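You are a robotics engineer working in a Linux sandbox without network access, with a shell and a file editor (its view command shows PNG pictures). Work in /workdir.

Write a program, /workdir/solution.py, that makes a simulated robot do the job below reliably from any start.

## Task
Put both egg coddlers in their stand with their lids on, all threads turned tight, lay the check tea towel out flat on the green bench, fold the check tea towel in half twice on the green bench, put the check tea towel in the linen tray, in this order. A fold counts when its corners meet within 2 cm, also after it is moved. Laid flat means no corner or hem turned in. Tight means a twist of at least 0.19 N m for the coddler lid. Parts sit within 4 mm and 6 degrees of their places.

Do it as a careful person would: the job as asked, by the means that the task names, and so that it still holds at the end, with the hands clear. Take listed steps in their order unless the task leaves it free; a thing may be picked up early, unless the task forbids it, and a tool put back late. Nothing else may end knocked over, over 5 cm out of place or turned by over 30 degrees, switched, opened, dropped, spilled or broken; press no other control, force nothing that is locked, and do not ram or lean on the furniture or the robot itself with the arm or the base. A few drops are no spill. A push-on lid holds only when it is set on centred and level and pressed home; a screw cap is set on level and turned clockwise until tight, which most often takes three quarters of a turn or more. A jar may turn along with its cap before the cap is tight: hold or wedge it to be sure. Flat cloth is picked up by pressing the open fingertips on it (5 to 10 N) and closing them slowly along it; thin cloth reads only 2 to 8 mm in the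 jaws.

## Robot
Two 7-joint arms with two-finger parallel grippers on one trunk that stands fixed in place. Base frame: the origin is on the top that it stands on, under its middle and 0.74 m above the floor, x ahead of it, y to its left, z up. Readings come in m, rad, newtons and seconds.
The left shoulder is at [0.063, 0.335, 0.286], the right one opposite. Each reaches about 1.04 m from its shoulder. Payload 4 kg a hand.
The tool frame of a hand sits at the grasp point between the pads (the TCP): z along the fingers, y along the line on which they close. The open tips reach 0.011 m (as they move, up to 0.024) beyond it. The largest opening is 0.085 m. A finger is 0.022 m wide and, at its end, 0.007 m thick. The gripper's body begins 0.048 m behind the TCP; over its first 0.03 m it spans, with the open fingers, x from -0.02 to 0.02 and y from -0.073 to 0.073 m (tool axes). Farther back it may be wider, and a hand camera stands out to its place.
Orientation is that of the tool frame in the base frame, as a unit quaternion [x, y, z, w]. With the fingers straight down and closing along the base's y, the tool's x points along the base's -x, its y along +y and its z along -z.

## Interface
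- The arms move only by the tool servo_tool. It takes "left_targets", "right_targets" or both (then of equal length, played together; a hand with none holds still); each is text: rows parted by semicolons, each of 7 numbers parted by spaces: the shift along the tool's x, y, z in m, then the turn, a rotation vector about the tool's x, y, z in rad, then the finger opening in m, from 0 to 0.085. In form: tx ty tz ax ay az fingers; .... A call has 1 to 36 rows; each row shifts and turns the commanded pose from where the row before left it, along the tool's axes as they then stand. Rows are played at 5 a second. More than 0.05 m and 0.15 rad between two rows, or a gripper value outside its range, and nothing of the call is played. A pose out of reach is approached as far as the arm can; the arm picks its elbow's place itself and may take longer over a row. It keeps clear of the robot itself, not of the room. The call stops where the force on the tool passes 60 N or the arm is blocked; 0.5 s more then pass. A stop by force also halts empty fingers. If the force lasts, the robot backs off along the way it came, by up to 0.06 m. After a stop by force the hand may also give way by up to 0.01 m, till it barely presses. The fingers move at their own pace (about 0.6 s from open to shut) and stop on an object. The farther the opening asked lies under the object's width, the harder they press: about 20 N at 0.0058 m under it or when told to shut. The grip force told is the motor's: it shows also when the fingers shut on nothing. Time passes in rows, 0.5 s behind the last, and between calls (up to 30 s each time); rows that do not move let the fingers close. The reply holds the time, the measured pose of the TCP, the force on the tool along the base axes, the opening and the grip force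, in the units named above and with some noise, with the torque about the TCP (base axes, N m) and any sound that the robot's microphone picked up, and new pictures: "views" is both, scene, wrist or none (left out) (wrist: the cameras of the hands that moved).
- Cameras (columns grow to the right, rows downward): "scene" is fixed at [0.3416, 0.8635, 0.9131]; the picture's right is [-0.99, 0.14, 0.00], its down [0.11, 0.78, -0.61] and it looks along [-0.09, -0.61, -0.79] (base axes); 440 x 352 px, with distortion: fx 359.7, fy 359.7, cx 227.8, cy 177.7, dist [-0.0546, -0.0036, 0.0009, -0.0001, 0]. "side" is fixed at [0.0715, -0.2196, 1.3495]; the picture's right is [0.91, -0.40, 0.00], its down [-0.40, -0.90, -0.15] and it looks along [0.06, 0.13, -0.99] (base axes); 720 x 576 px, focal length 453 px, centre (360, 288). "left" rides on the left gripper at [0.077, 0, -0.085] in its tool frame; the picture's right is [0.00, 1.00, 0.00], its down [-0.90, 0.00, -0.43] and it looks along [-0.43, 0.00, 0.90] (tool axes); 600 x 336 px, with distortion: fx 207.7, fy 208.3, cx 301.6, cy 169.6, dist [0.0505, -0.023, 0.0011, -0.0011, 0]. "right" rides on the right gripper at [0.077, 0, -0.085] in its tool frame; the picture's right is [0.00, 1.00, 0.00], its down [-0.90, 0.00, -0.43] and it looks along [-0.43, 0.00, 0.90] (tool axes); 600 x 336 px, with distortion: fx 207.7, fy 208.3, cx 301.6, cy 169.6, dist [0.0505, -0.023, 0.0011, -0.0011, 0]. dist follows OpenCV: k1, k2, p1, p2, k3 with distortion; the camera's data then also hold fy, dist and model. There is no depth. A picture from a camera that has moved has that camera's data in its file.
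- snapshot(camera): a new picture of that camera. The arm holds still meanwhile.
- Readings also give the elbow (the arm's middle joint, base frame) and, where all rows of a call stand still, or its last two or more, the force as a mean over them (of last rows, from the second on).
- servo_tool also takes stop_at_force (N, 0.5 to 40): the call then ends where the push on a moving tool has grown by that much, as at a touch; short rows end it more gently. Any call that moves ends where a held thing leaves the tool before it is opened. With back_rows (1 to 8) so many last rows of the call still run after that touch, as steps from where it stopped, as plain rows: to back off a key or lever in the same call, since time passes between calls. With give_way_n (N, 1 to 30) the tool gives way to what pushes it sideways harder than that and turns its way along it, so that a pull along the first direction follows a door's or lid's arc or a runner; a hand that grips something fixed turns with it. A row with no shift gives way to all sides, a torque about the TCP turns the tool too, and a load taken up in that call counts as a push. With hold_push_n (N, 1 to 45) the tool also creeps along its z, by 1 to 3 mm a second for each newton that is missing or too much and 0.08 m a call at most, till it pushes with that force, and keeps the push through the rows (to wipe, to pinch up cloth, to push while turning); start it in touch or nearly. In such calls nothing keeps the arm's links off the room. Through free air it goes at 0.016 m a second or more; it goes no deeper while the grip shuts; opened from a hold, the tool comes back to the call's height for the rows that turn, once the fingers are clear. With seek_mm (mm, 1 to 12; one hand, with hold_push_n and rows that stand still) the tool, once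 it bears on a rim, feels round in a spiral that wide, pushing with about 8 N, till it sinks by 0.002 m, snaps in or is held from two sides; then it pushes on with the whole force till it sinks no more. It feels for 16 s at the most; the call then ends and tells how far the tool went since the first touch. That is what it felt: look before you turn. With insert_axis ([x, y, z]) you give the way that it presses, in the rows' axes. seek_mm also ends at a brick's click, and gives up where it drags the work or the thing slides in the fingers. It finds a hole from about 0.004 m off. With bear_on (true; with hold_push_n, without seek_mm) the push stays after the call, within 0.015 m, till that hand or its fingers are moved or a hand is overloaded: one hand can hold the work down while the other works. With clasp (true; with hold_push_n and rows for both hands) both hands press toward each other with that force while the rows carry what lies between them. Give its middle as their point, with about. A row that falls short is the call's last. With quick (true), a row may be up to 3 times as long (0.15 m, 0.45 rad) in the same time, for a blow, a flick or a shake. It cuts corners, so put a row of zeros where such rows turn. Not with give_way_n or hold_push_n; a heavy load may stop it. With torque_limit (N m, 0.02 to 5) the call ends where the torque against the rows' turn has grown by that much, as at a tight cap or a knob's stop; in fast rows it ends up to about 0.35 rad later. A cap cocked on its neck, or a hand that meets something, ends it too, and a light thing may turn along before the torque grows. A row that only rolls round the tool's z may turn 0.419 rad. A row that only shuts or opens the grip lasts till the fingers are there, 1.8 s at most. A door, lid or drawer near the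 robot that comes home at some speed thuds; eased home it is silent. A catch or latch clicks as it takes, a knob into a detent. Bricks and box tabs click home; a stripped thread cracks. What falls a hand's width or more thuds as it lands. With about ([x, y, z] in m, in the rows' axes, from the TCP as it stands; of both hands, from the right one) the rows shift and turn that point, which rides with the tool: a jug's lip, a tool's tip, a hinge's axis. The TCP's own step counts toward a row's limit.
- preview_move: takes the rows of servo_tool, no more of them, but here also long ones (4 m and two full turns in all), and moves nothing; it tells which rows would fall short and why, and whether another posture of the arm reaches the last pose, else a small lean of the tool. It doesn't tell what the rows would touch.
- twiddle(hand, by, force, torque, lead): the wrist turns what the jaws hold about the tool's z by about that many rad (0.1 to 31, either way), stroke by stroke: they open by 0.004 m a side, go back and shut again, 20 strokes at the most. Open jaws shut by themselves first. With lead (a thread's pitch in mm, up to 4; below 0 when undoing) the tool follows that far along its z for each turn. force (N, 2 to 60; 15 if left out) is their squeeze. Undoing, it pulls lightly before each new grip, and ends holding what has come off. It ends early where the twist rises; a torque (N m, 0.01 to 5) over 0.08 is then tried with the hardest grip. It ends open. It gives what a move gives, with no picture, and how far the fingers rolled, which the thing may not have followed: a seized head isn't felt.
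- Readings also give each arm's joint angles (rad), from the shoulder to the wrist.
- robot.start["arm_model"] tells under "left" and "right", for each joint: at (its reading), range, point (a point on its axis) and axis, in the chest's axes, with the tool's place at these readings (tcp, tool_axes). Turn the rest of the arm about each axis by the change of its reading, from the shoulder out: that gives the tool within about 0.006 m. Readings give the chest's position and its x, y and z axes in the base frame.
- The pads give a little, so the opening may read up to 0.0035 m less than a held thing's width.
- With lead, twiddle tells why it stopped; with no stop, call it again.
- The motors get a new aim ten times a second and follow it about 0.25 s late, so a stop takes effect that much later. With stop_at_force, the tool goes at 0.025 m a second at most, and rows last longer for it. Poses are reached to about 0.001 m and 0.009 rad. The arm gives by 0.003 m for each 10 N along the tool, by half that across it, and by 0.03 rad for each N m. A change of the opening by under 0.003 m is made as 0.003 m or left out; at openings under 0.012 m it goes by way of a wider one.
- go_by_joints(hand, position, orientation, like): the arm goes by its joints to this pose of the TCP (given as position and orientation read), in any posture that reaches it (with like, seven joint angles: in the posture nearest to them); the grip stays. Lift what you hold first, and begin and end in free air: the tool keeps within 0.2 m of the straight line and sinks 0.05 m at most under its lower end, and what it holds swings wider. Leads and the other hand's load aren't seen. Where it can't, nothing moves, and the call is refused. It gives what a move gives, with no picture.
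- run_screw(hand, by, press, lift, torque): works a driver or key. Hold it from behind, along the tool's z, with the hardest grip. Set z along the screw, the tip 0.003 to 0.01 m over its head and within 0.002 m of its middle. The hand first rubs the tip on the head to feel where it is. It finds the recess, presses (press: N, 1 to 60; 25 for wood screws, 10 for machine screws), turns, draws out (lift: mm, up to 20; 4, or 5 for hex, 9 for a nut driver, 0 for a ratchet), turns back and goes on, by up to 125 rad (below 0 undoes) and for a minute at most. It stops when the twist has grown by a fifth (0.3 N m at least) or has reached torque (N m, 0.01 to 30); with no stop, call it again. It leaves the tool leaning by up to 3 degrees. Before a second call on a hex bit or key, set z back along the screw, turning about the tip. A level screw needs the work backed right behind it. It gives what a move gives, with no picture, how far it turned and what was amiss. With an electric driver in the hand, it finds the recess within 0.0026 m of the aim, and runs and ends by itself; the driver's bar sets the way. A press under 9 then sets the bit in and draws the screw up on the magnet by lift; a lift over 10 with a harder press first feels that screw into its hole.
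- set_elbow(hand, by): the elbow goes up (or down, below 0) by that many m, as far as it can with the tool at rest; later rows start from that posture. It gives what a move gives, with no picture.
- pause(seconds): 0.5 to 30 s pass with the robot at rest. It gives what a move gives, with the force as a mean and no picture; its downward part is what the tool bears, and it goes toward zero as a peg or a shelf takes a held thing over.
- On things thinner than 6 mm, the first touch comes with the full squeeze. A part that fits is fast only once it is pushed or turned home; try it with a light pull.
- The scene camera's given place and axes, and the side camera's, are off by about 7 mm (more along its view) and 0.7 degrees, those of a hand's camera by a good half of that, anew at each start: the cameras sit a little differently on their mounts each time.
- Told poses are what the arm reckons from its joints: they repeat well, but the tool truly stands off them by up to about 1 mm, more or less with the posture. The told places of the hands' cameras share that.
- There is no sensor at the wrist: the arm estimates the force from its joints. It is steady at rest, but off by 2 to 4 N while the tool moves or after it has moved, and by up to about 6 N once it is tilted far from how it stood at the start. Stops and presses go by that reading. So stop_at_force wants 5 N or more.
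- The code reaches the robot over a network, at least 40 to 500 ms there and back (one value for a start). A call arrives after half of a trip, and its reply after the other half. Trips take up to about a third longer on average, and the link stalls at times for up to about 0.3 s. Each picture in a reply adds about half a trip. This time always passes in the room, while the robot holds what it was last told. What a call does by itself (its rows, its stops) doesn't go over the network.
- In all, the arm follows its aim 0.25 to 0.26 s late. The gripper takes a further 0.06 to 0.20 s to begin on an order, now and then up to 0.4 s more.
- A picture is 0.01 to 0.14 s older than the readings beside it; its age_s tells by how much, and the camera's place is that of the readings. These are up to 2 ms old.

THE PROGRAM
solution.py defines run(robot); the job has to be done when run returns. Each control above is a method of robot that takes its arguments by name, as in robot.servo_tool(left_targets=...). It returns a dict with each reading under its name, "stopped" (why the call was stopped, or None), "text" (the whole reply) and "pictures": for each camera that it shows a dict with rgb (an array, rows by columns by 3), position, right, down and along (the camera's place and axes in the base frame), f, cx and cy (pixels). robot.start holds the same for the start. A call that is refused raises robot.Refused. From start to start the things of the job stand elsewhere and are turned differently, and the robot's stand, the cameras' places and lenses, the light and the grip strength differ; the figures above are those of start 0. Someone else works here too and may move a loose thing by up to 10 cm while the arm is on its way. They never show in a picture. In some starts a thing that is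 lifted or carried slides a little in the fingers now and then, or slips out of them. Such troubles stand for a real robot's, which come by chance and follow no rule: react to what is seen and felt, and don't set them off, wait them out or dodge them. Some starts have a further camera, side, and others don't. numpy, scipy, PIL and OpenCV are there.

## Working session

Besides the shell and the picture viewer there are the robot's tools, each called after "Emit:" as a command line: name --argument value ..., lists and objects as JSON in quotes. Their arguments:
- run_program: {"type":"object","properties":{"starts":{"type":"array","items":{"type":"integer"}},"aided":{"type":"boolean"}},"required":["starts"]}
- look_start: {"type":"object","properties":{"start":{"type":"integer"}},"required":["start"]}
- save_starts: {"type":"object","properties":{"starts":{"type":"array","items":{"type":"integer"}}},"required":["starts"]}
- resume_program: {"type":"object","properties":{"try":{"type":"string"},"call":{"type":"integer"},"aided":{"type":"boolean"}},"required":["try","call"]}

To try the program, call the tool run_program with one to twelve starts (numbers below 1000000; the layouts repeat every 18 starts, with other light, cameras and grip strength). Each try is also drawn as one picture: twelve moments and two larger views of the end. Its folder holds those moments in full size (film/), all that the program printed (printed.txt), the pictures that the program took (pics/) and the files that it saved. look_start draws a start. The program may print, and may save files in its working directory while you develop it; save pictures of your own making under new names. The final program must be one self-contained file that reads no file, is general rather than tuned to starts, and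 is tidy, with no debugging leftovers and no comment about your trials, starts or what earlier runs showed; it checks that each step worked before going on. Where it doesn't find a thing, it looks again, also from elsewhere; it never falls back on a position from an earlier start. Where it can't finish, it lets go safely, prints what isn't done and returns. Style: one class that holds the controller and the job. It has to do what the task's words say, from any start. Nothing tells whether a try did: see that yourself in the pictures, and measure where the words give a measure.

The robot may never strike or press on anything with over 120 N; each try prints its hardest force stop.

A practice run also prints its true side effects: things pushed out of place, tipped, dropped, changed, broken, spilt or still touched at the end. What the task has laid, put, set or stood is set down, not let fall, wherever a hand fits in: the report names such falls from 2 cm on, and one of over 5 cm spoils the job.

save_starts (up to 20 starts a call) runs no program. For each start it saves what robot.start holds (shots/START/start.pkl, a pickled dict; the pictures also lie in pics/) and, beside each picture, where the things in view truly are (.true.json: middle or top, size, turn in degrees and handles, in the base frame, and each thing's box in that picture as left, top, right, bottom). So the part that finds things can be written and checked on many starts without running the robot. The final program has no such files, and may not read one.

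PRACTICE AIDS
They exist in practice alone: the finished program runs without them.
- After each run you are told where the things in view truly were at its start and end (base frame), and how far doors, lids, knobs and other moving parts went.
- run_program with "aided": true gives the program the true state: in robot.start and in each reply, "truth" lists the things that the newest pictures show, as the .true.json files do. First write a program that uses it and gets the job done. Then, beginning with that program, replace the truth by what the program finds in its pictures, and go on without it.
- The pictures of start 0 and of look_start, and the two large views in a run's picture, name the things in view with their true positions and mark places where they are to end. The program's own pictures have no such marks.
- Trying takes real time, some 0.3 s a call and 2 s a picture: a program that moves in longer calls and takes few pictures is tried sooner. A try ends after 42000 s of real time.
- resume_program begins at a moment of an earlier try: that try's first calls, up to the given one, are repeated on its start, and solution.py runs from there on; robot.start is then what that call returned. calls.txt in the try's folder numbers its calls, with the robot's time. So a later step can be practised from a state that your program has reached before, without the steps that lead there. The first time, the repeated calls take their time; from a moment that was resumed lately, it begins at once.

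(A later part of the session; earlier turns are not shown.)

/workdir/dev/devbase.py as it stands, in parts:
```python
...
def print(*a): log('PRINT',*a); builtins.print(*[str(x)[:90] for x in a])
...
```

Emit:
run_program --starts '[18,20,22,23,24,26,45,28,31,32,51,34]' --aided true

```text
start 18: the program ran to its end; ended at 577 s after 198 calls; force stops 0; side effects: none; picture: runs/022_start18/film.png
truly, at the start (base frame, m): coddler stand middle [0.172, 0.228, 0.01], turned -160.0 degrees; egg coddler middle [0.439, 0.31, 0.029], turned 176.0 degrees; egg coddler middle [0.455, 0.396, 0.029], turned 30.0 degrees; coddler lid middle [0.254, 0.41, 0.018], turned -158.0 degrees; coddler lid middle [0.309, 0.297, 0.018], turned 40.0 degrees; check tea towel middle [0.302, -0.044, 0.018], its own corners [[0.331, 0.069, 0.003], [0.247, 0.047, 0.001], [0.262, 0.001, 0.034], [0.377, -0.112, 0.001]], 24% lying open; green bench top [0.235, -0.05, 0.0], turned 90.0 degrees; dry tray top [0.339, -0.406, 0.006], turned 116.0 degrees
truly, at the end (base frame, m): coddler stand middle [0.172, 0.228, 0.01], turned -160.0 degrees; egg coddler middle [0.439, 0.31, 0.029], turned 176.0 degrees; egg coddler middle [0.455, 0.396, 0.029], turned 30.0 degrees; coddler lid middle [0.254, 0.41, 0.018], turned -158.0 degrees; coddler lid middle [0.309, 0.297, 0.018], turned 40.0 degrees; check tea towel middle [0.381, -0.036, 0.002], its own corners [[0.533, -0.254, 0.001], [0.274, -0.239, 0.02], [0.277, 0.177, 0.016], [0.523, 0.173, 0.013]], 87% lying open; green bench top [0.235, -0.05, 0.0], turned 90.0 degrees; dry tray top [0.422, -0.412, 0.006], turned 91.0 degrees
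FAILED                         ~~~~~~~~~^^
  File "solution.py", line 1587, in hems
    if s.rounds>s.LIMIT: raise SystemError('limit')
                         ^^^^^^^^^^^^^^^^^^^^^^^^^^
SystemError: limit

start 20: the program ran to its end; ended at 461 s after 170 calls; force stops 0; side effects: none; picture: runs/022_start20/film.png
truly, at the start (base frame, m): coddler stand middle [0.307, 0.481, 0.01], turned -20.0 degrees; egg coddler middle [0.391, 0.266, 0.029], turned -140.0 degrees; egg coddler middle [0.18, 0.189, 0.029], turned 110.0 degrees; coddler lid middle [0.157, 0.433, 0.018], turned 180.0 degrees; coddler lid middle [0.469, 0.365, 0.018], turned -25.0 degrees; check tea towel middle [0.323, 0.003, 0.02], its own corners [[0.321, 0.119, 0.005], [0.256, 0.06, 0.001], [0.232, -0.005, 0.001], [0.424, -0.074, 0.001]], 23% lying open; green bench top [0.185, 0.0, 0.0], turned 90.0 degrees; dry tray top [0.289, -0.333, 0.006], turned 91.0 degrees; linen tray middle [0.289, -0.333, 0.015], turned 91.0 degrees
truly, at the end (base frame, m): coddler stand middle [0.307, 0.481, 0.01], turned -20.0 degrees; egg coddler middle [0.391, 0.266, 0.029], turned -140.0 degrees; egg coddler middle [0.18, 0.189, 0.029], turned 110.0 degrees; coddler lid middle [0.157, 0.433, 0.018], turned 180.0 degrees; coddler lid middle [0.469, 0.365, 0.018], turned -25.0 degrees; check tea towel middle [0.262, -0.028, 0.003], its own corners [[0.422, 0.124, 0.001], [0.407, -0.186, 0.001], [0.25, -0.203, 0.001], [0.329, 0.098, 0.013]], 62% lying open; green bench top [0.185, 0.0, 0.0], turned 90.0 degrees; dry tray top [0.377, -0.448, 0.006], turned 91.0 degrees
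FAILED                         ~~~~~~~~~^^
  File "solution.py", line 1587, in hems
    if s.rounds>s.LIMIT: raise SystemError('limit')
                         ^^^^^^^^^^^^^^^^^^^^^^^^^^
SystemError: limit

start 22: the program ran to its end; ended at 726 s after 231 calls; force stops 0; side effects: none; picture: runs/022_start22/film.png
truly, at the start (base frame, m): coddler stand middle [0.195, 0.207, 0.01], turned -172.0 degrees; egg coddler middle [0.18, 0.351, 0.029], turned 177.0 degrees; egg coddler middle [0.37, 0.184, 0.029], turned -168.0 degrees; coddler lid middle [0.342, 0.434, 0.018], turned -128.0 degrees; coddler lid middle [0.432, 0.357, 0.018], turned -94.0 degrees; check tea towel middle [0.278, -0.114, 0.018], its own corners [[0.336, -0.007, 0.002], [0.25, 0.0, 0.001], [0.272, -0.075, 0.041], [0.369, -0.23, 0.001]], 26% lying open; green bench top [0.185, -0.05, 0.0], turned 90.0 degrees; dry tray top [0.335, -0.413, 0.006], turned 78.0 degrees
truly, at the end (base frame, m): coddler stand middle [0.195, 0.207, 0.01], turned -172.0 degrees; egg coddler middle [0.18, 0.351, 0.029], turned 177.0 degrees; egg coddler middle [0.37, 0.184, 0.029], turned -168.0 degrees; coddler lid middle [0.342, 0.434, 0.018], turned -128.0 degrees; coddler lid middle [0.432, 0.357, 0.018], turned -94.0 degrees; check tea towel middle [0.337, -0.103, 0.002], its own corners [[0.178, 0.098, 0.006], [0.485, 0.11, 0.003], [0.482, -0.322, 0.001], [0.183, -0.286, 0.004]], 90% lying open; green bench top [0.185, -0.05, 0.0], turned 90.0 degrees; dry tray top [0.374, -0.477, 0.006], turned 90.0 degrees
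FAILED                         ~~~~~~~~~^^
  File "solution.py", line 1587, in hems
    if s.rounds>s.LIMIT: raise SystemError('limit')
                         ^^^^^^^^^^^^^^^^^^^^^^^^^^
SystemError: limit

start 23: the program ran to its end; ended at 482 s after 172 calls; force stops 0; side effects: none; picture: runs/022_start23/film.png
truly, at the start (base frame, m): coddler stand middle [0.173, 0.091, 0.01], turned -104.0 degrees; egg coddler middle [0.389, 0.238, 0.029], turned 61.0 degrees; egg coddler middle [0.228, 0.263, 0.029], turned 68.0 degrees; coddler lid middle [0.454, 0.36, 0.018], turned 57.0 degrees; coddler lid middle [0.311, 0.5, 0.018], turned -93.0 degrees; check tea towel middle [0.309, -0.007, 0.02], its own corners [[0.371, 0.093, 0.003], [0.292, 0.107, 0.001], [0.278, 0.037, 0.049], [0.388, -0.133, 0.001]], 26% lying open; green bench top [0.235, 0.0, 0.0], turned 90.0 degrees; dry tray top [0.399, -0.305, 0.006], turned 78.0 degrees; linen tray middle [0.399, -0.305, 0.015], turned 78.0 degrees
truly, at the end (base frame, m): coddler stand middle [0.173, 0.091, 0.01], turned -104.0 degrees; egg coddler middle [0.389, 0.238, 0.029], turned 61.0 degrees; egg coddler middle [0.228, 0.263, 0.029], turned 68.0 degrees; coddler lid middle [0.454, 0.36, 0.018], turned 57.0 degrees; coddler lid middle [0.311, 0.5, 0.018], turned -93.0 degrees; check tea towel middle [0.387, -0.173, 0.004], its own corners [[0.32, -0.211, 0.001], [0.564, -0.3, 0.001], [0.527, 0.034, 0.001], [0.266, 0.007, 0.022]], 71% lying open; green bench top [0.235, 0.0, 0.0], turned 90.0 degrees; dry tray top [0.425, -0.523, 0.006], turned 90.0 degrees
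FAILED                         ~~~~~~~~~^^
  File "solution.py", line 1587, in hems
    if s.rounds>s.LIMIT: raise SystemError('limit')
                         ^^^^^^^^^^^^^^^^^^^^^^^^^^
SystemError: limit

start 24: the program ran to its end; ended at 461 s after 164 calls; force stops 0; side effects: none; picture: runs/022_start24/film.png
truly, at the start (base frame, m): coddler stand middle [0.388, 0.156, 0.01], turned -58.0 degrees; egg coddler middle [0.222, 0.311, 0.029], turned -88.0 degrees; egg coddler middle [0.329, 0.336, 0.029], turned 21.0 degrees; coddler lid middle [0.442, 0.28, 0.018], turned -55.0 degrees; coddler lid middle [0.448, 0.433, 0.018], turned -32.0 degrees; check tea towel middle [0.382, -0.102, 0.018], its own corners [[0.45, -0.004, 0.01], [0.367, 0.015, 0.001], [0.339, -0.024, 0.001], [0.396, -0.266, 0.001]], 27% lying open; green bench top [0.235, -0.05, 0.0], turned 90.0 degrees; dry tray top [0.391, -0.386, 0.006], turned 62.0 degrees
truly, at the end (base frame, m): coddler stand middle [0.388, 0.156, 0.01], turned -58.0 degrees; egg coddler middle [0.222, 0.311, 0.029], turned -88.0 degrees; egg coddler middle [0.329, 0.336, 0.029], turned 21.0 degrees; coddler lid middle [0.442, 0.28, 0.018], turned -55.0 degrees; coddler lid middle [0.448, 0.433, 0.018], turned -32.0 degrees; check tea towel middle [0.289, -0.086, 0.003], its own corners [[0.181, 0.07, 0.02], [0.176, -0.245, 0.018], [0.292, -0.244, 0.001], [0.293, 0.074, 0.001]], 62% lying open; green bench top [0.235, -0.05, 0.0], turned 90.0 degrees; dry tray top [0.424, -0.513, 0.006], turned 90.0 degrees
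FAILED                         ~~~~~~~~~^^
  File "solution.py", line 1587, in hems
    if s.rounds>s.LIMIT: raise SystemError('limit')
                         ^^^^^^^^^^^^^^^^^^^^^^^^^^
SystemError: limit

start 26: the program ran to its end; ended at 332 s after 146 calls; force stops 0; side effects: none; picture: runs/022_start26/film.png
truly, at the start (base frame, m): coddler stand middle [0.251, 0.275, 0.01], turned -127.0 degrees; egg coddler middle [0.326, 0.482, 0.029], turned 47.0 degrees; egg coddler middle [0.178, 0.399, 0.029], turned -104.0 degrees; coddler lid middle [0.496, 0.233, 0.018], turned -57.0 degrees; coddler lid middle [0.399, 0.378, 0.018], turned 52.0 degrees; check tea towel middle [0.371, 0.056, 0.017], its own corners [[0.386, 0.178, 0.003], [0.307, 0.142, 0.001], [0.237, 0.003, 0.003], [0.506, -0.045, 0.001]], 31% lying open; green bench top [0.235, 0.05, 0.0], turned 90.0 degrees; dry tray top [0.313, -0.266, 0.006], turned 75.0 degrees; linen tray middle [0.313, -0.266, 0.015], turned 75.0 degrees
truly, at the end (base frame, m): coddler stand middle [0.251, 0.275, 0.01], turned -127.0 degrees; egg coddler middle [0.326, 0.482, 0.029], turned 47.0 degrees; egg coddler middle [0.178, 0.399, 0.029], turned -104.0 degrees; coddler lid middle [0.496, 0.233, 0.018], turned -57.0 degrees; coddler lid middle [0.399, 0.378, 0.018], turned 52.0 degrees; check tea towel middle [0.344, -0.235, 0.014], its own corners [[0.345, -0.132, 0.005], [0.365, -0.132, 0.001], [0.25, -0.145, 0.008], [0.249, -0.145, 0.01]], 29% lying open; green bench top [0.235, 0.05, 0.0], turned 90.0 degrees; dry tray top [0.316, -0.265, 0.006], turned 76.0 degrees; linen tray middle [0.316, -0.265, 0.015], turned 76.0 degrees

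start 45: the program ran to its end; ended at 236 s after 90 calls; force stops 0; side effects: dry towel is still touched; picture: runs/022_start45/film.png
truly, at the start (base frame, m): coddler stand middle [0.445, 0.294, 0.01], turned -162.0 degrees; egg coddler middle [0.21, 0.293, 0.029], turned 111.0 degrees; egg coddler middle [0.315, 0.312, 0.029], turned -66.0 degrees; coddler lid middle [0.388, 0.481, 0.018], turned -75.0 degrees; coddler lid middle [0.205, 0.513, 0.018], turned -36.0 degrees; check tea towel middle [0.325, 0.011, 0.02], its own corners [[0.392, 0.099, 0.005], [0.311, 0.126, 0.001], [0.293, 0.044, 0.052], [0.392, -0.085, 0.001]], 25% lying open; green bench top [0.235, 0.0, 0.0], turned 90.0 degrees; dry tray top [0.378, -0.295, 0.006], turned 89.0 degrees; linen tray middle [0.378, -0.295, 0.015], turned 89.0 degrees
truly, at the end (base frame, m): coddler stand middle [0.445, 0.294, 0.01], turned -162.0 degrees; egg coddler middle [0.21, 0.293, 0.029], turned 111.0 degrees; egg coddler middle [0.315, 0.312, 0.029], turned -66.0 degrees; coddler lid middle [0.388, 0.481, 0.018], turned -75.0 degrees; coddler lid middle [0.205, 0.513, 0.018], turned -36.0 degrees; check tea towel middle [0.372, -0.102, 0.151], its own corners [[0.588, -0.129, 0.027], [0.551, -0.113, 0.276], [0.185, -0.076, 0.266], [0.171, -0.073, 0.015]], 18% lying open; green bench top [0.235, 0.0, 0.0], turned 90.0 degrees; dry tray top [0.427, -0.388, 0.006], turned 90.0 degrees; linen tray middle [0.427, -0.388, 0.015], turned 90.0 degrees
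FAILED rror(f"the hands were held up: {stopped}")
RuntimeError: the hands were held up: stopped in row 4 (left hand): the arm was blocked (arm near the other arm); the commanded pose is now the measured one

start 28: the program ran to its end; ended at 477 s after 173 calls; force stops 0; side effects: none; picture: runs/022_start28/film.png
truly, at the start (base frame, m): coddler stand middle [0.149, 0.109, 0.01], turned -48.0 degrees; egg coddler middle [0.376, 0.311, 0.029], turned 159.0 degrees; egg coddler middle [0.23, 0.337, 0.029], turned -177.0 degrees; coddler lid middle [0.349, 0.192, 0.018], turned -161.0 degrees; coddler lid middle [0.398, 0.428, 0.018], turned 79.0 degrees; check tea towel middle [0.309, -0.013, 0.017], its own corners [[0.391, 0.074, 0.005], [0.307, 0.096, 0.001], [0.277, 0.044, 0.022], [0.369, -0.128, 0.001]], 27% lying open; green bench top [0.235, -0.05, 0.0], turned 90.0 degrees; dry tray top [0.301, -0.405, 0.006], turned 110.0 degrees
truly, at the end (base frame, m): coddler stand middle [0.149, 0.109, 0.01], turned -48.0 degrees; egg coddler middle [0.376, 0.311, 0.029], turned 159.0 degrees; egg coddler middle [0.23, 0.337, 0.029], turned -177.0 degrees; coddler lid middle [0.349, 0.192, 0.018], turned -161.0 degrees; coddler lid middle [0.398, 0.428, 0.018], turned 79.0 degrees; check tea towel middle [0.362, -0.05, 0.016], its own corners [[0.425, -0.082, 0.014], [0.408, -0.171, 0.001], [0.346, -0.117, 0.005], [0.226, 0.112, 0.001]], 28% lying open; green bench top [0.235, -0.05, 0.0], turned 90.0 degrees; dry tray top [0.428, -0.447, 0.006], turned 91.0 degrees
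FAILED                         ~~~~~~~~~^^
  File "solution.py", line 1587, in hems
    if s.rounds>s.LIMIT: raise SystemError('limit')
                         ^^^^^^^^^^^^^^^^^^^^^^^^^^
SystemError: limit

start 31: the program ran to its end; ended at 77 s after 40 calls; force stops 0; side effects: none; picture: runs/022_start31/film.png
truly, at the start (base frame, m): coddler stand middle [0.338, 0.19, 0.01], turned 159.0 degrees; egg coddler middle [0.204, 0.492, 0.029], turned 26.0 degrees; egg coddler middle [0.203, 0.406, 0.029], turned 88.0 degrees; coddler lid middle [0.386, 0.402, 0.018], turned -138.0 degrees; coddler lid middle [0.176, 0.218, 0.018], turned -93.0 degrees; check tea towel middle [0.339, -0.028, 0.019], its own corners [[0.393, 0.067, 0.006], [0.308, 0.068, 0.001], [0.338, -0.05, 0.066], [0.446, -0.109, 0.004]], 25% lying open; green bench top [0.235, 0.0, 0.0], turned 90.0 degrees; dry tray top [0.347, -0.326, 0.006], turned 75.0 degrees
truly, at the end (base frame, m): coddler stand middle [0.338, 0.19, 0.01], turned 159.0 degrees; egg coddler middle [0.204, 0.492, 0.029], turned 26.0 degrees; egg coddler middle [0.203, 0.406, 0.029], turned 88.0 degrees; coddler lid middle [0.386, 0.402, 0.018], turned -138.0 degrees; coddler lid middle [0.176, 0.218, 0.018], turned -93.0 degrees; check tea towel middle [0.339, -0.028, 0.019], its own corners [[0.393, 0.067, 0.006], [0.308, 0.068, 0.001], [0.338, -0.05, 0.066], [0.446, -0.109, 0.004]], 25% lying open; green bench top [0.235, 0.0, 0.0], turned 90.0 degrees; dry tray top [0.425, -0.493, 0.006], turned 90.0 degrees; linen tray middle [0.425, -0.493, 0.015], turned 90.0 degrees
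FAILED round(1),s.errors([t]),u and (u[0]['yaw']+180)%180-90); return t
  File "solution.py", line 1289, in see_tray
    raise RuntimeError("the tray cannot be found")
RuntimeError: the tray cannot be found

start 32: the program ran to its end; ended at 701 s after 254 calls; force stops 0; side effects: none; picture: runs/022_start32/film.png
truly, at the start (base frame, m): coddler stand middle [0.335, 0.437, 0.01], turned 76.0 degrees; egg coddler middle [0.257, 0.552, 0.029], turned 33.0 degrees; egg coddler middle [-0.009, 0.559, 0.029], turned -120.0 degrees; coddler lid middle [0.352, 0.695, 0.018], turned 175.0 degrees; coddler lid middle [0.083, 0.68, 0.018], turned 138.0 degrees; check tea towel middle [0.232, 0.213, 0.021], its own corners [[0.304, 0.303, 0.003], [0.213, 0.316, 0.001], [0.193, 0.248, 0.053], [0.327, 0.124, 0.002]], 25% lying open; green bench top [0.135, 0.2, 0.0], turned 90.0 degrees; dry tray top [0.244, -0.099, 0.006], turned 83.0 degrees; linen tray middle [0.244, -0.099, 0.015], turned 83.0 degrees
truly, at the end (base frame, m): coddler stand middle [0.335, 0.437, 0.01], turned 76.0 degrees; egg coddler middle [0.257, 0.552, 0.029], turned 33.0 degrees; egg coddler middle [-0.009, 0.559, 0.029], turned -120.0 degrees; coddler lid middle [0.352, 0.695, 0.018], turned 175.0 degrees; coddler lid middle [0.083, 0.68, 0.018], turned 138.0 degrees; check tea towel middle [0.322, -0.108, 0.017], its own corners [[0.291, 0.004, 0.048], [0.519, -0.114, -0.043], [0.162, -0.012, 0.007], [0.211, -0.028, 0.007]], 39% lying open; green bench top [0.135, 0.2, 0.0], turned 90.0 degrees; dry tray top [0.248, -0.1, 0.006], turned 84.0 degrees; linen tray middle [0.248, -0.1, 0.015], turned 84.0 degrees

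start 51: the program ran to its end; ended at 444 s after 166 calls; force stops 0; side effects: none; picture: runs/022_start51/film.png
truly, at the start (base frame, m): coddler stand middle [0.201, 0.205, 0.01], turned -16.0 degrees; egg coddler middle [0.208, 0.376, 0.029], turned -99.0 degrees; egg coddler middle [0.284, 0.479, 0.029], turned -91.0 degrees; coddler lid middle [0.332, 0.342, 0.018], turned -147.0 degrees; coddler lid middle [0.381, 0.459, 0.018], turned 8.0 degrees; check tea towel middle [0.324, -0.034, 0.02], its own corners [[0.315, 0.077, 0.012], [0.246, 0.032, 0.001], [0.254, -0.006, 0.001], [0.437, -0.108, 0.001]], 23% lying open; green bench top [0.235, 0.0, 0.0], turned 90.0 degrees; dry tray top [0.287, -0.413, 0.006], turned 97.0 degrees
truly, at the end (base frame, m): coddler stand middle [0.201, 0.205, 0.01], turned -16.0 degrees; egg coddler middle [0.208, 0.376, 0.029], turned -99.0 degrees; egg coddler middle [0.284, 0.479, 0.029], turned -91.0 degrees; coddler lid middle [0.332, 0.342, 0.018], turned -147.0 degrees; coddler lid middle [0.381, 0.459, 0.018], turned 8.0 degrees; check tea towel middle [0.39, -0.024, 0.002], its own corners [[0.283, -0.185, 0.008], [0.281, 0.126, 0.009], [0.37, 0.134, 0.001], [0.375, -0.182, 0.001]], 61% lying open; green bench top [0.235, 0.0, 0.0], turned 90.0 degrees; dry tray top [0.423, -0.454, 0.006], turned 90.0 degrees
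FAILED                         ~~~~~~~~~^^
  File "solution.py", line 1587, in hems
    if s.rounds>s.LIMIT: raise SystemError('limit')
                         ^^^^^^^^^^^^^^^^^^^^^^^^^^
SystemError: limit

start 34: the program ran to its end; ended at 447 s after 161 calls; force stops 0; side effects: none; picture: runs/022_start34/film.png
truly, at the start (base frame, m): coddler stand middle [0.036, 0.636, 0.01], turned 49.0 degrees; egg coddler middle [0.408, 0.57, 0.029], turned 75.0 degrees; egg coddler middle [0.185, 0.419, 0.029], turned -87.0 degrees; coddler lid middle [0.262, 0.625, 0.018], turned -167.0 degrees; coddler lid middle [0.358, 0.682, 0.018], turned 110.0 degrees; check tea towel middle [0.259, 0.111, 0.019], its own corners [[0.323, 0.209, 0.006], [0.238, 0.219, 0.001], [0.253, 0.127, 0.056], [0.334, -0.029, 0.001]], 27% lying open; green bench top [0.135, 0.2, 0.0], turned 90.0 degrees; dry tray top [0.294, -0.182, 0.006], turned 97.0 degrees; linen tray middle [0.294, -0.182, 0.015], turned 97.0 degrees
truly, at the end (base frame, m): coddler stand middle [0.036, 0.636, 0.01], turned 49.0 degrees; egg coddler middle [0.408, 0.57, 0.029], turned 75.0 degrees; egg coddler middle [0.185, 0.419, 0.029], turned -87.0 degrees; coddler lid middle [0.262, 0.625, 0.018], turned -167.0 degrees; coddler lid middle [0.358, 0.682, 0.018], turned 110.0 degrees; check tea towel middle [0.226, -0.008, 0.006], its own corners [[0.221, -0.15, 0.017], [0.257, -0.205, 0.001], [0.436, 0.103, 0.001], [0.209, 0.22, 0.007]], 61% lying open; green bench top [0.135, 0.2, 0.0], turned 90.0 degrees; dry tray top [0.322, -0.317, 0.006], turned 90.0 degrees
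FAILED                         ~~~~~~~~~^^
  File "solution.py", line 1587, in hems
    if s.rounds>s.LIMIT: raise SystemError('limit')
                         ^^^^^^^^^^^^^^^^^^^^^^^^^^
SystemError: limit
```

```bash
cd /workdir && python3 dev/v1.py 022 18 20 22 23 && python3 -c "
from PIL import Image; print(Image.open('view/a.png').size)"
```

```text
(1600, 890)
```

View /workdir/view/a.png

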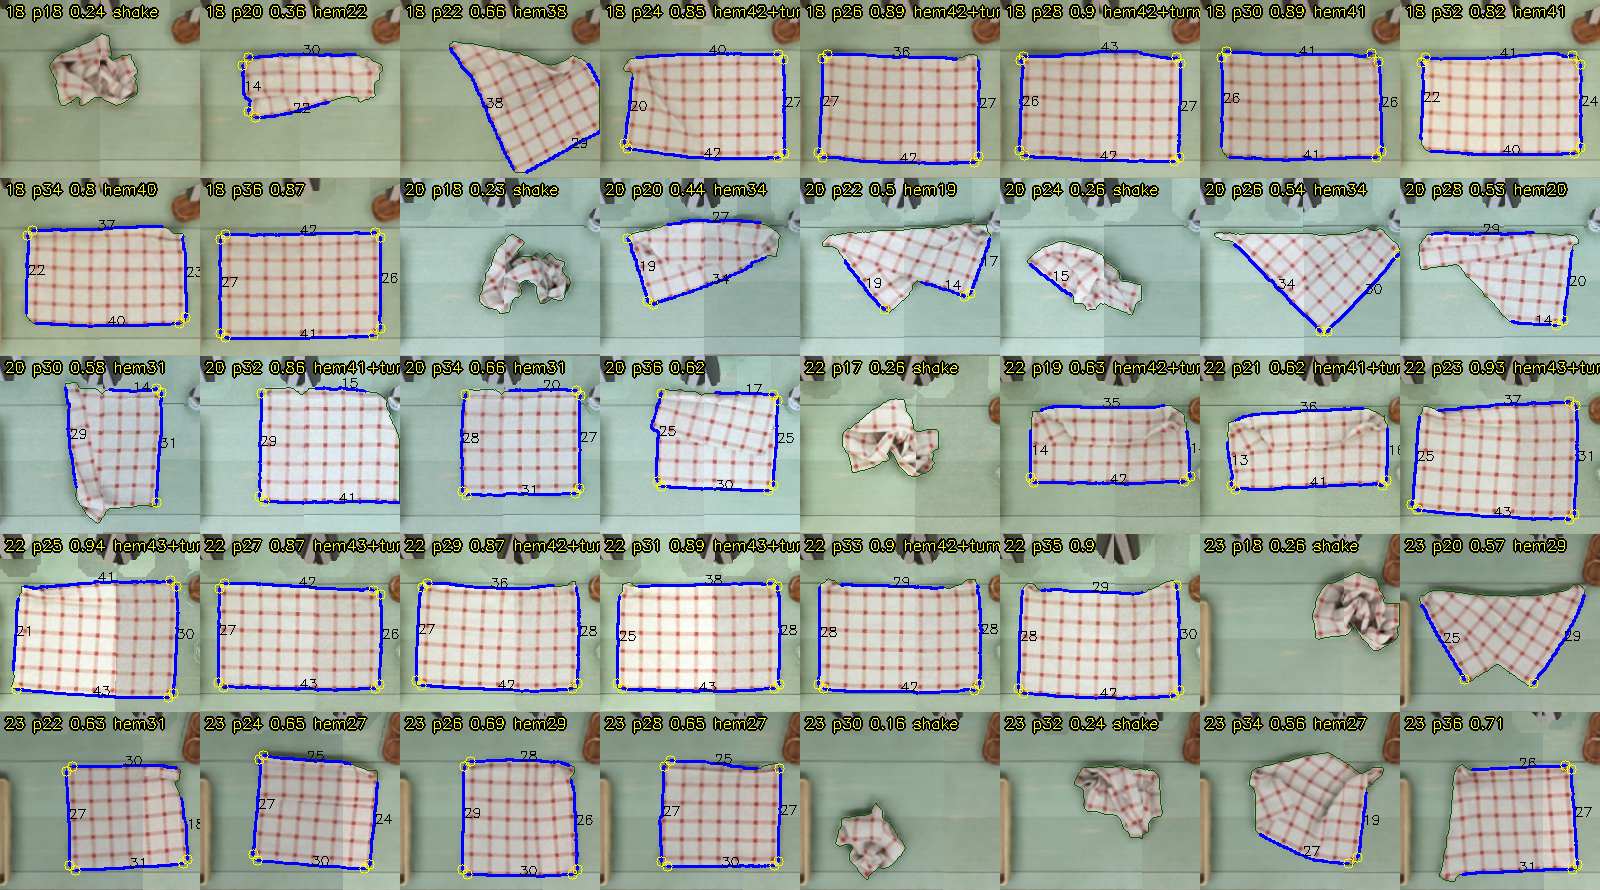

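```bash
cd /workdir && python3 dev/v1.py 022 24 26 45 28 32 51 34 && python3 -c "
from PIL import Image; print(Image.open('view/a.png').size)"
```

```text
(1600, 1602)
```

View /workdir/view/a.png

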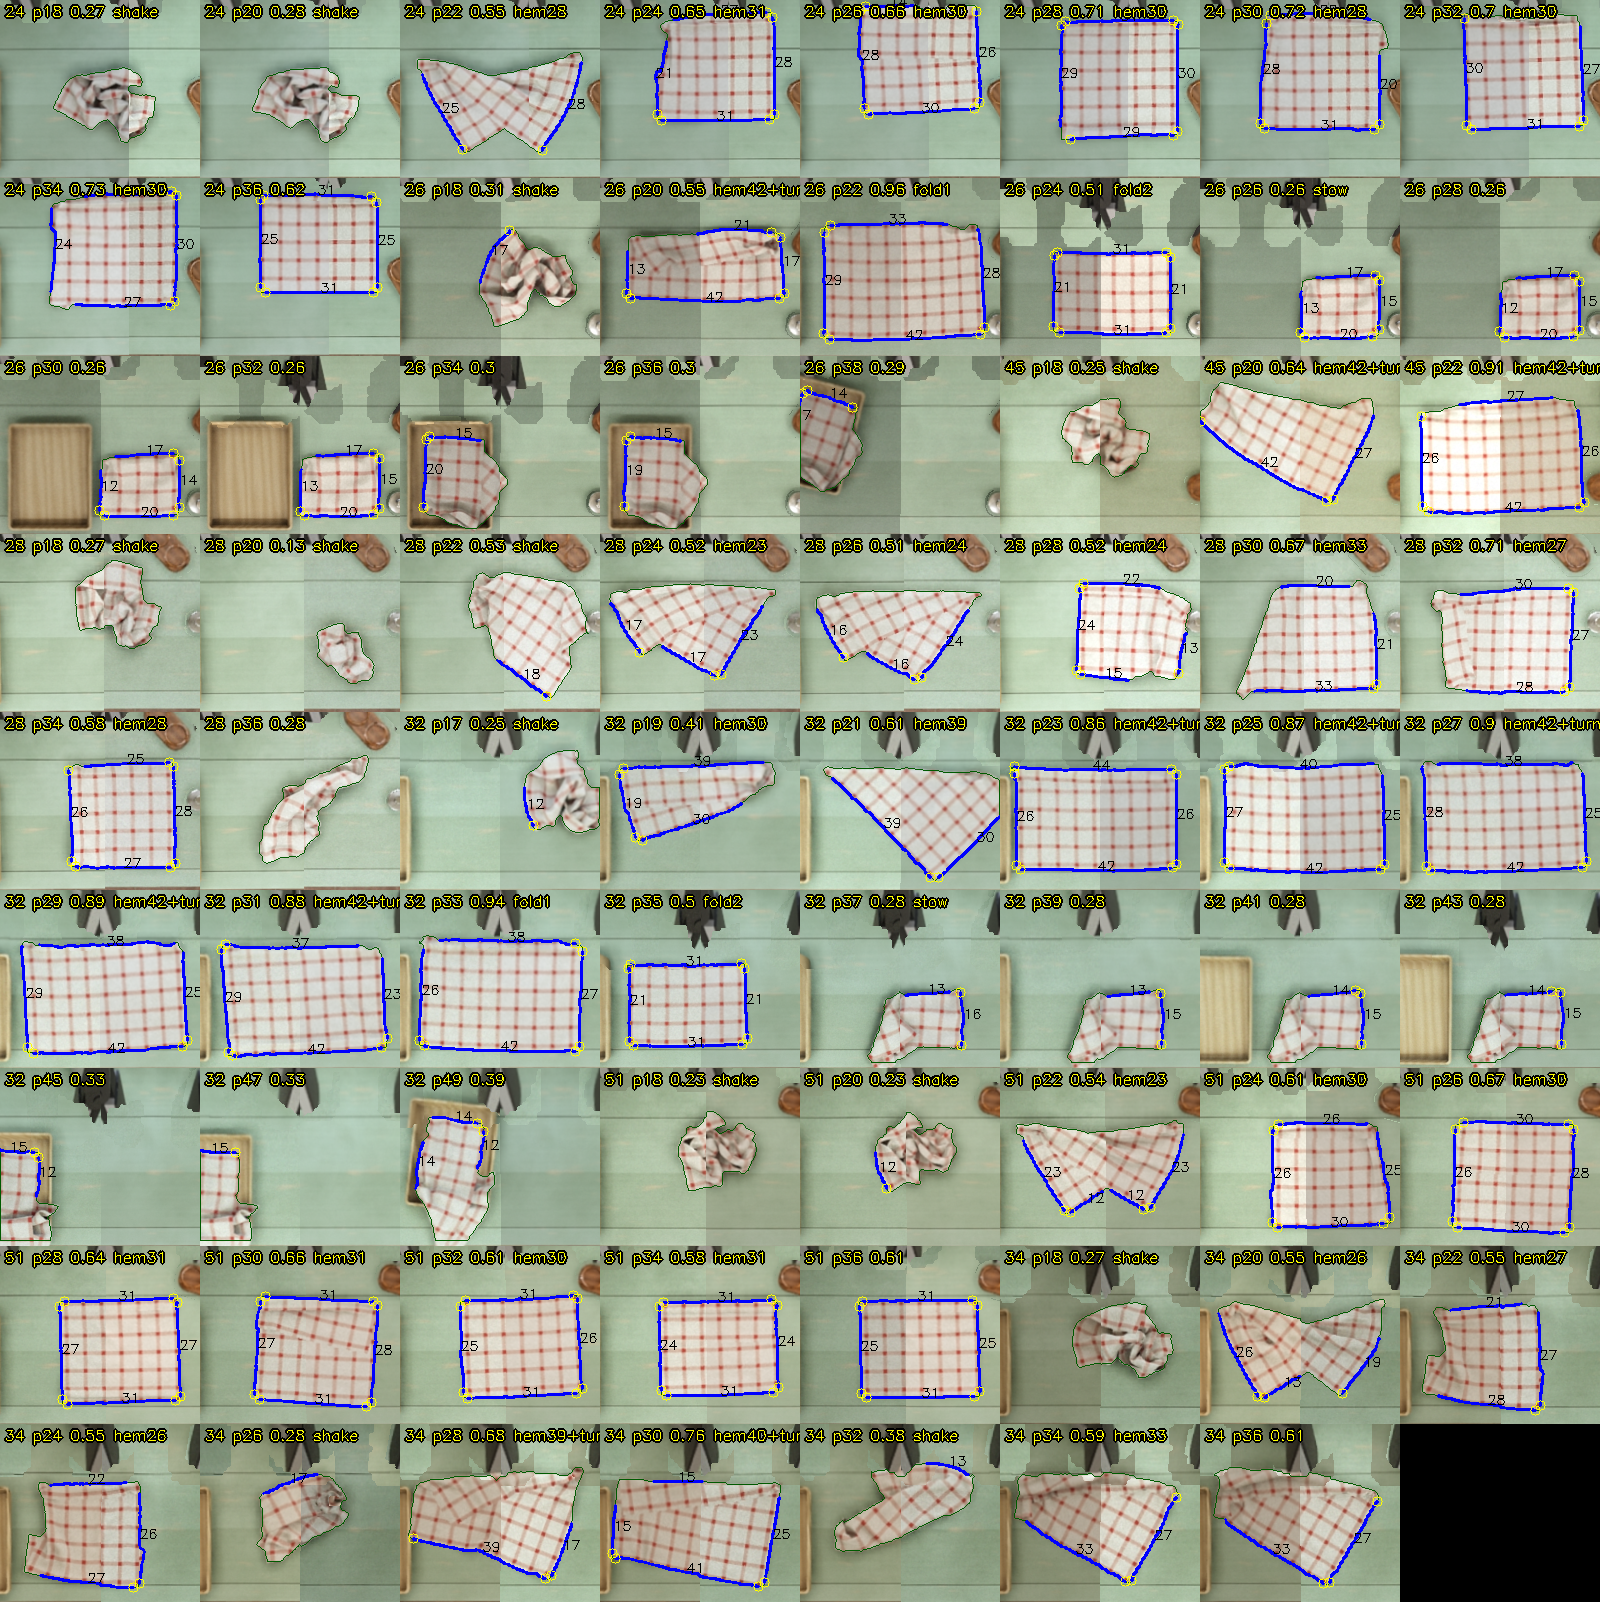

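```bash
cd /workdir && for s in 18 22 32 26; do echo "== $s"; grep -E "^iron|^plain|VIEW|ACT|folded|sides" runs/022_start$s/log.txt | cut -c1-150 | awk '/ACT shake/{f=1} f' | grep -v sides | head -42; head -1 runs/022_start$s/log.txt; done
```

```text
== 18
  ACT shake
[58] 133s VIEW pics 20 [[380,124,2],[295,107,1],[414,-177,1],[369,-186,1]] open 0.36 top 0.037
  ACT hem 22 c1 [ 0.418 -0.157] [0.3775 0.0401]
[72] 176s VIEW pics 22 [[431,287,1],[579,12,1],[218,-173,1],[400,29,1]] open 0.66 top 0.029
  ACT hem 38 c0 [ 0.2325 -0.1702] [ 0.5584 -0.001 ]
[86] 220s VIEW pics 24 [[529,193,1],[282,186,11],[294,-240,12],[501,-244,1]] open 0.85 top 0.022
  ACT hem 42 c2 [ 0.5031 -0.2308] [0.528  0.1765]
  ACT turn
[110] 306s VIEW pics 26 [[257,-252,1],[524,-257,1],[538,178,4],[253,165,1]] open 0.89 top 0.03
  ACT hem 42 c2 [ 0.526  -0.2444] [0.5399 0.1637]
  ACT turn
[134] 392s VIEW pics 28 [[538,178,1],[258,157,8],[263,-247,1],[523,-254,1]] open 0.9 top 0.03
  ACT hem 42 c2 [ 0.522  -0.2397] [0.538  0.1647]
  ACT turn
[159] 471s VIEW pics 30 [[264,-253,1],[511,-240,13],[523,184,4],[245,166,2]] open 0.89 top 0.026
  ACT hem 41 c2 [0.2461 0.1563] [ 0.242  -0.2353]
[172] 509s VIEW pics 32 [[287,-248,1],[493,-242,13],[514,182,4],[252,174,1]] open 0.82 top 0.028
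  ACT hem 41 c2 [0.252  0.1599] [ 0.258 -0.237]
[183] 535s VIEW pics 34 [[281,-233,1],[477,-228,13],[492,196,3],[262,174,1]] open 0.8 top 0.03
  ACT hem 40 c1 [ 0.494  -0.2108] [0.494  0.1787]
[198] 577s VIEW pics 36 [[533,-254,1],[274,-239,20],[277,177,16],[523,173,13]] open 0.87 top 0.02
plain
== 22
  ACT shake
[56] 142s VIEW pics 19 [[258,120,13],[388,140,1],[393,-291,1],[294,-240,2]] open 0.63 top 0.033
  ACT hem 42 c2 [ 0.3957 -0.2808] [0.3925 0.1264]
  ACT turn
[67] 170s VIEW pics 21 [[255,115,33],[402,129,1],[411,-289,5],[319,-245,2]] open 0.62 top 0.033
  ACT hem 41 c2 [ 0.414  -0.2747] [0.402  0.1209]
  ACT turn
[91] 256s VIEW pics 23 [[468,-340,1],[206,-315,1],[176,99,1],[491,97,2]] open 0.93 top 0.027
  ACT hem 43 c2 [ 0.4683 -0.3254] [0.494  0.0853]
  ACT turn
[102] 279s VIEW pics 25 [[472,-339,1],[209,-316,1],[180,102,1],[495,94,1]] open 0.94 top 0.025
  ACT hem 43 c2 [ 0.4723 -0.3273] [0.496  0.0836]
  ACT turn
[127] 367s VIEW pics 27 [[195,70,1],[468,112,1],[466,-321,1],[214,-320,1]] open 0.87 top 0.025
  ACT hem 43 c2 [ 0.4674 -0.3078] [0.47   0.1031]
  ACT turn
[153] 457s VIEW pics 29 [[463,-326,1],[185,-304,1],[179,100,1],[468,106,14]] open 0.87 top 0.027
  ACT hem 42 c2 [ 0.463 -0.313] [0.472  0.0948]
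  ACT turn
[179] 545s VIEW pics 31 [[176,89,8],[468,109,2],[472,-323,1],[180,-290,1]] open 0.89 top 0.026
  ACT hem 43 c2 [ 0.472  -0.3115] [0.47   0.1002]
  ACT turn
[205] 636s VIEW pics 33 [[472,-319,10],[172,-296,1],[173,99,1],[472,109,9]] open 0.9 top 0.027
  ACT hem 42 c2 [ 0.472  -0.3075] [0.4757 0.1007]
  ACT turn
[231] 725s VIEW pics 35 [[178,98,6],[485,110,3],[482,-322,1],[183,-286,4]] open 0.9 top 0.028
iron
== 32
  ACT shake
[54] 122s VIEW pics 19 [[180,232,30],[201,232,1],[354,-142,1],[271,-175,1]] open 0.41 top 0.042
  ACT hem 30 c1 [ 0.3523 -0.127 ] [0.2534 0.1401]
[71] 180s VIEW pics 21 [[243,342,6],[460,122,1],[165,-178,8],[370,36,1]] open 0.61 top 0.019
  ACT hem 39 c1 [ 0.1858 -0.1534] [0.4534 0.1121]
[85] 220s VIEW pics 23 [[425,237,1],[194,229,3],[191,-200,11],[432,-197,1]] open 0.86 top 0.017
  ACT hem 42 c2 [ 0.432  -0.1858] [0.4261 0.2239]
  ACT turn
[108] 299s VIEW pics 25 [[158,-178,3],[424,-175,7],[427,258,1],[155,218,1]] open 0.87 top 0.031
  ACT hem 42 c2 [ 0.4279 -0.1617] [0.4317 0.2449]
  ACT turn
[131] 379s VIEW pics 27 [[424,263,1],[141,219,1],[143,-182,1],[433,-169,4]] open 0.9 top 0.026
  ACT hem 42 c2 [ 0.434  -0.1582] [0.426  0.2498]
  ACT turn
[154] 459s VIEW pics 29 [[140,-178,1],[443,-166,1],[423,265,1],[149,225,1]] open 0.89 top 0.03
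  ACT hem 42 c2 [ 0.4464 -0.1488] [0.4279 0.2528]
  ACT turn
[163] 482s VIEW pics 31 [[151,-181,1],[451,-164,2],[425,267,1],[156,232,1]] open 0.88 top 0.028
  ACT hem 42 c2 [ 0.4525 -0.1524] [0.432  0.2495]
  ACT turn
[187] 567s VIEW pics 33 [[440,243,2],[147,225,1],[127,-175,1],[427,-189,5]] open 0.94 top 0.022
  ACT fold 1
[199] 600s VIEW pics 35 [[417,157,1],[424,-157,1],[426,-161,2],[421,151,7]] open 0.5 top 0.011
  folded True
  ACT fold 2
[211] 628s VIEW pics 37 [[321,122,1],[495,-27,-6],[433,195,1],[413,185,1]] open 0.28 top 0.054
  folded False
  ACT stow
[214] 630s VIEW pics 39 [[321,122,1],[495,-27,-6],[433,195,1],[413,185,1]] open 0.28 top 0.054
[225] 648s VIEW pics 41 [[321,122,1],[495,-27,-6],[433,195,1],[413,185,1]] open 0.28 top 0.054
[228] 651s VIEW pics 43 [[321,122,1],[495,-27,-6],[433,195,1],[413,185,1]] open 0.28 top 0.054
[240] 679s VIEW pics 45 [[374,-83,45],[491,-155,-93],[236,-133,7],[288,-142,7]] open 0.33 top 0.062
[243] 681s VIEW pics 47 [[374,-83,45],[491,-155,-93],[236,-133,7],[288,-142,7]] open 0.33 top 0.062
[254] 701s VIEW pics 49 [[291,4,48],[519,-114,-43],[162,-12,7],[211,-28,7]] open 0.39 top 0.062
iron
== 26
  ACT shake
[56] 122s VIEW pics 20 [[285,175,30],[423,196,1],[424,-232,1],[369,-154,2]] open 0.55 top 0.033
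  ACT hem 42 c2 [ 0.4259 -0.2181] [0.4257 0.1846]
  ACT turn
[79] 193s VIEW pics 22 [[537,-237,4],[231,-235,2],[229,179,1],[524,197,1]] open 0.96 top 0.022
  ACT fold 1
[93] 234s VIEW pics 24 [[517,-157,1],[517,159,1],[521,159,2],[519,-154,3]] open 0.51 top 0.009
  folded True
  ACT fold 2
[105] 262s VIEW pics 26 [[529,178,1],[531,164,3],[475,183,3],[525,181,2]] open 0.26 top 0.026
  folded False
  ACT stow
[108] 264s VIEW pics 28 [[529,178,1],[531,164,3],[475,183,3],[525,181,2]] open 0.26 top 0.026
[118] 283s VIEW pics 30 [[529,178,1],[531,164,3],[475,183,3],[525,181,2]] open 0.26 top 0.026
[121] 286s VIEW pics 32 [[529,178,1],[531,164,3],[475,183,3],[525,181,2]] open 0.26 top 0.026
[133] 313s VIEW pics 34 [[437,-9,1],[447,-11,1],[334,-72,12],[333,-77,13]] open 0.3 top 0.049
[136] 315s VIEW pics 36 [[437,-9,1],[447,-11,1],[334,-72,12],[333,-77,13]] open 0.3 top 0.049
[146] 332s VIEW pics 38 [[345,-132,5],[365,-132,1],[250,-145,8],[249,-145,10]] open 0.29 top 0.05
plain
```

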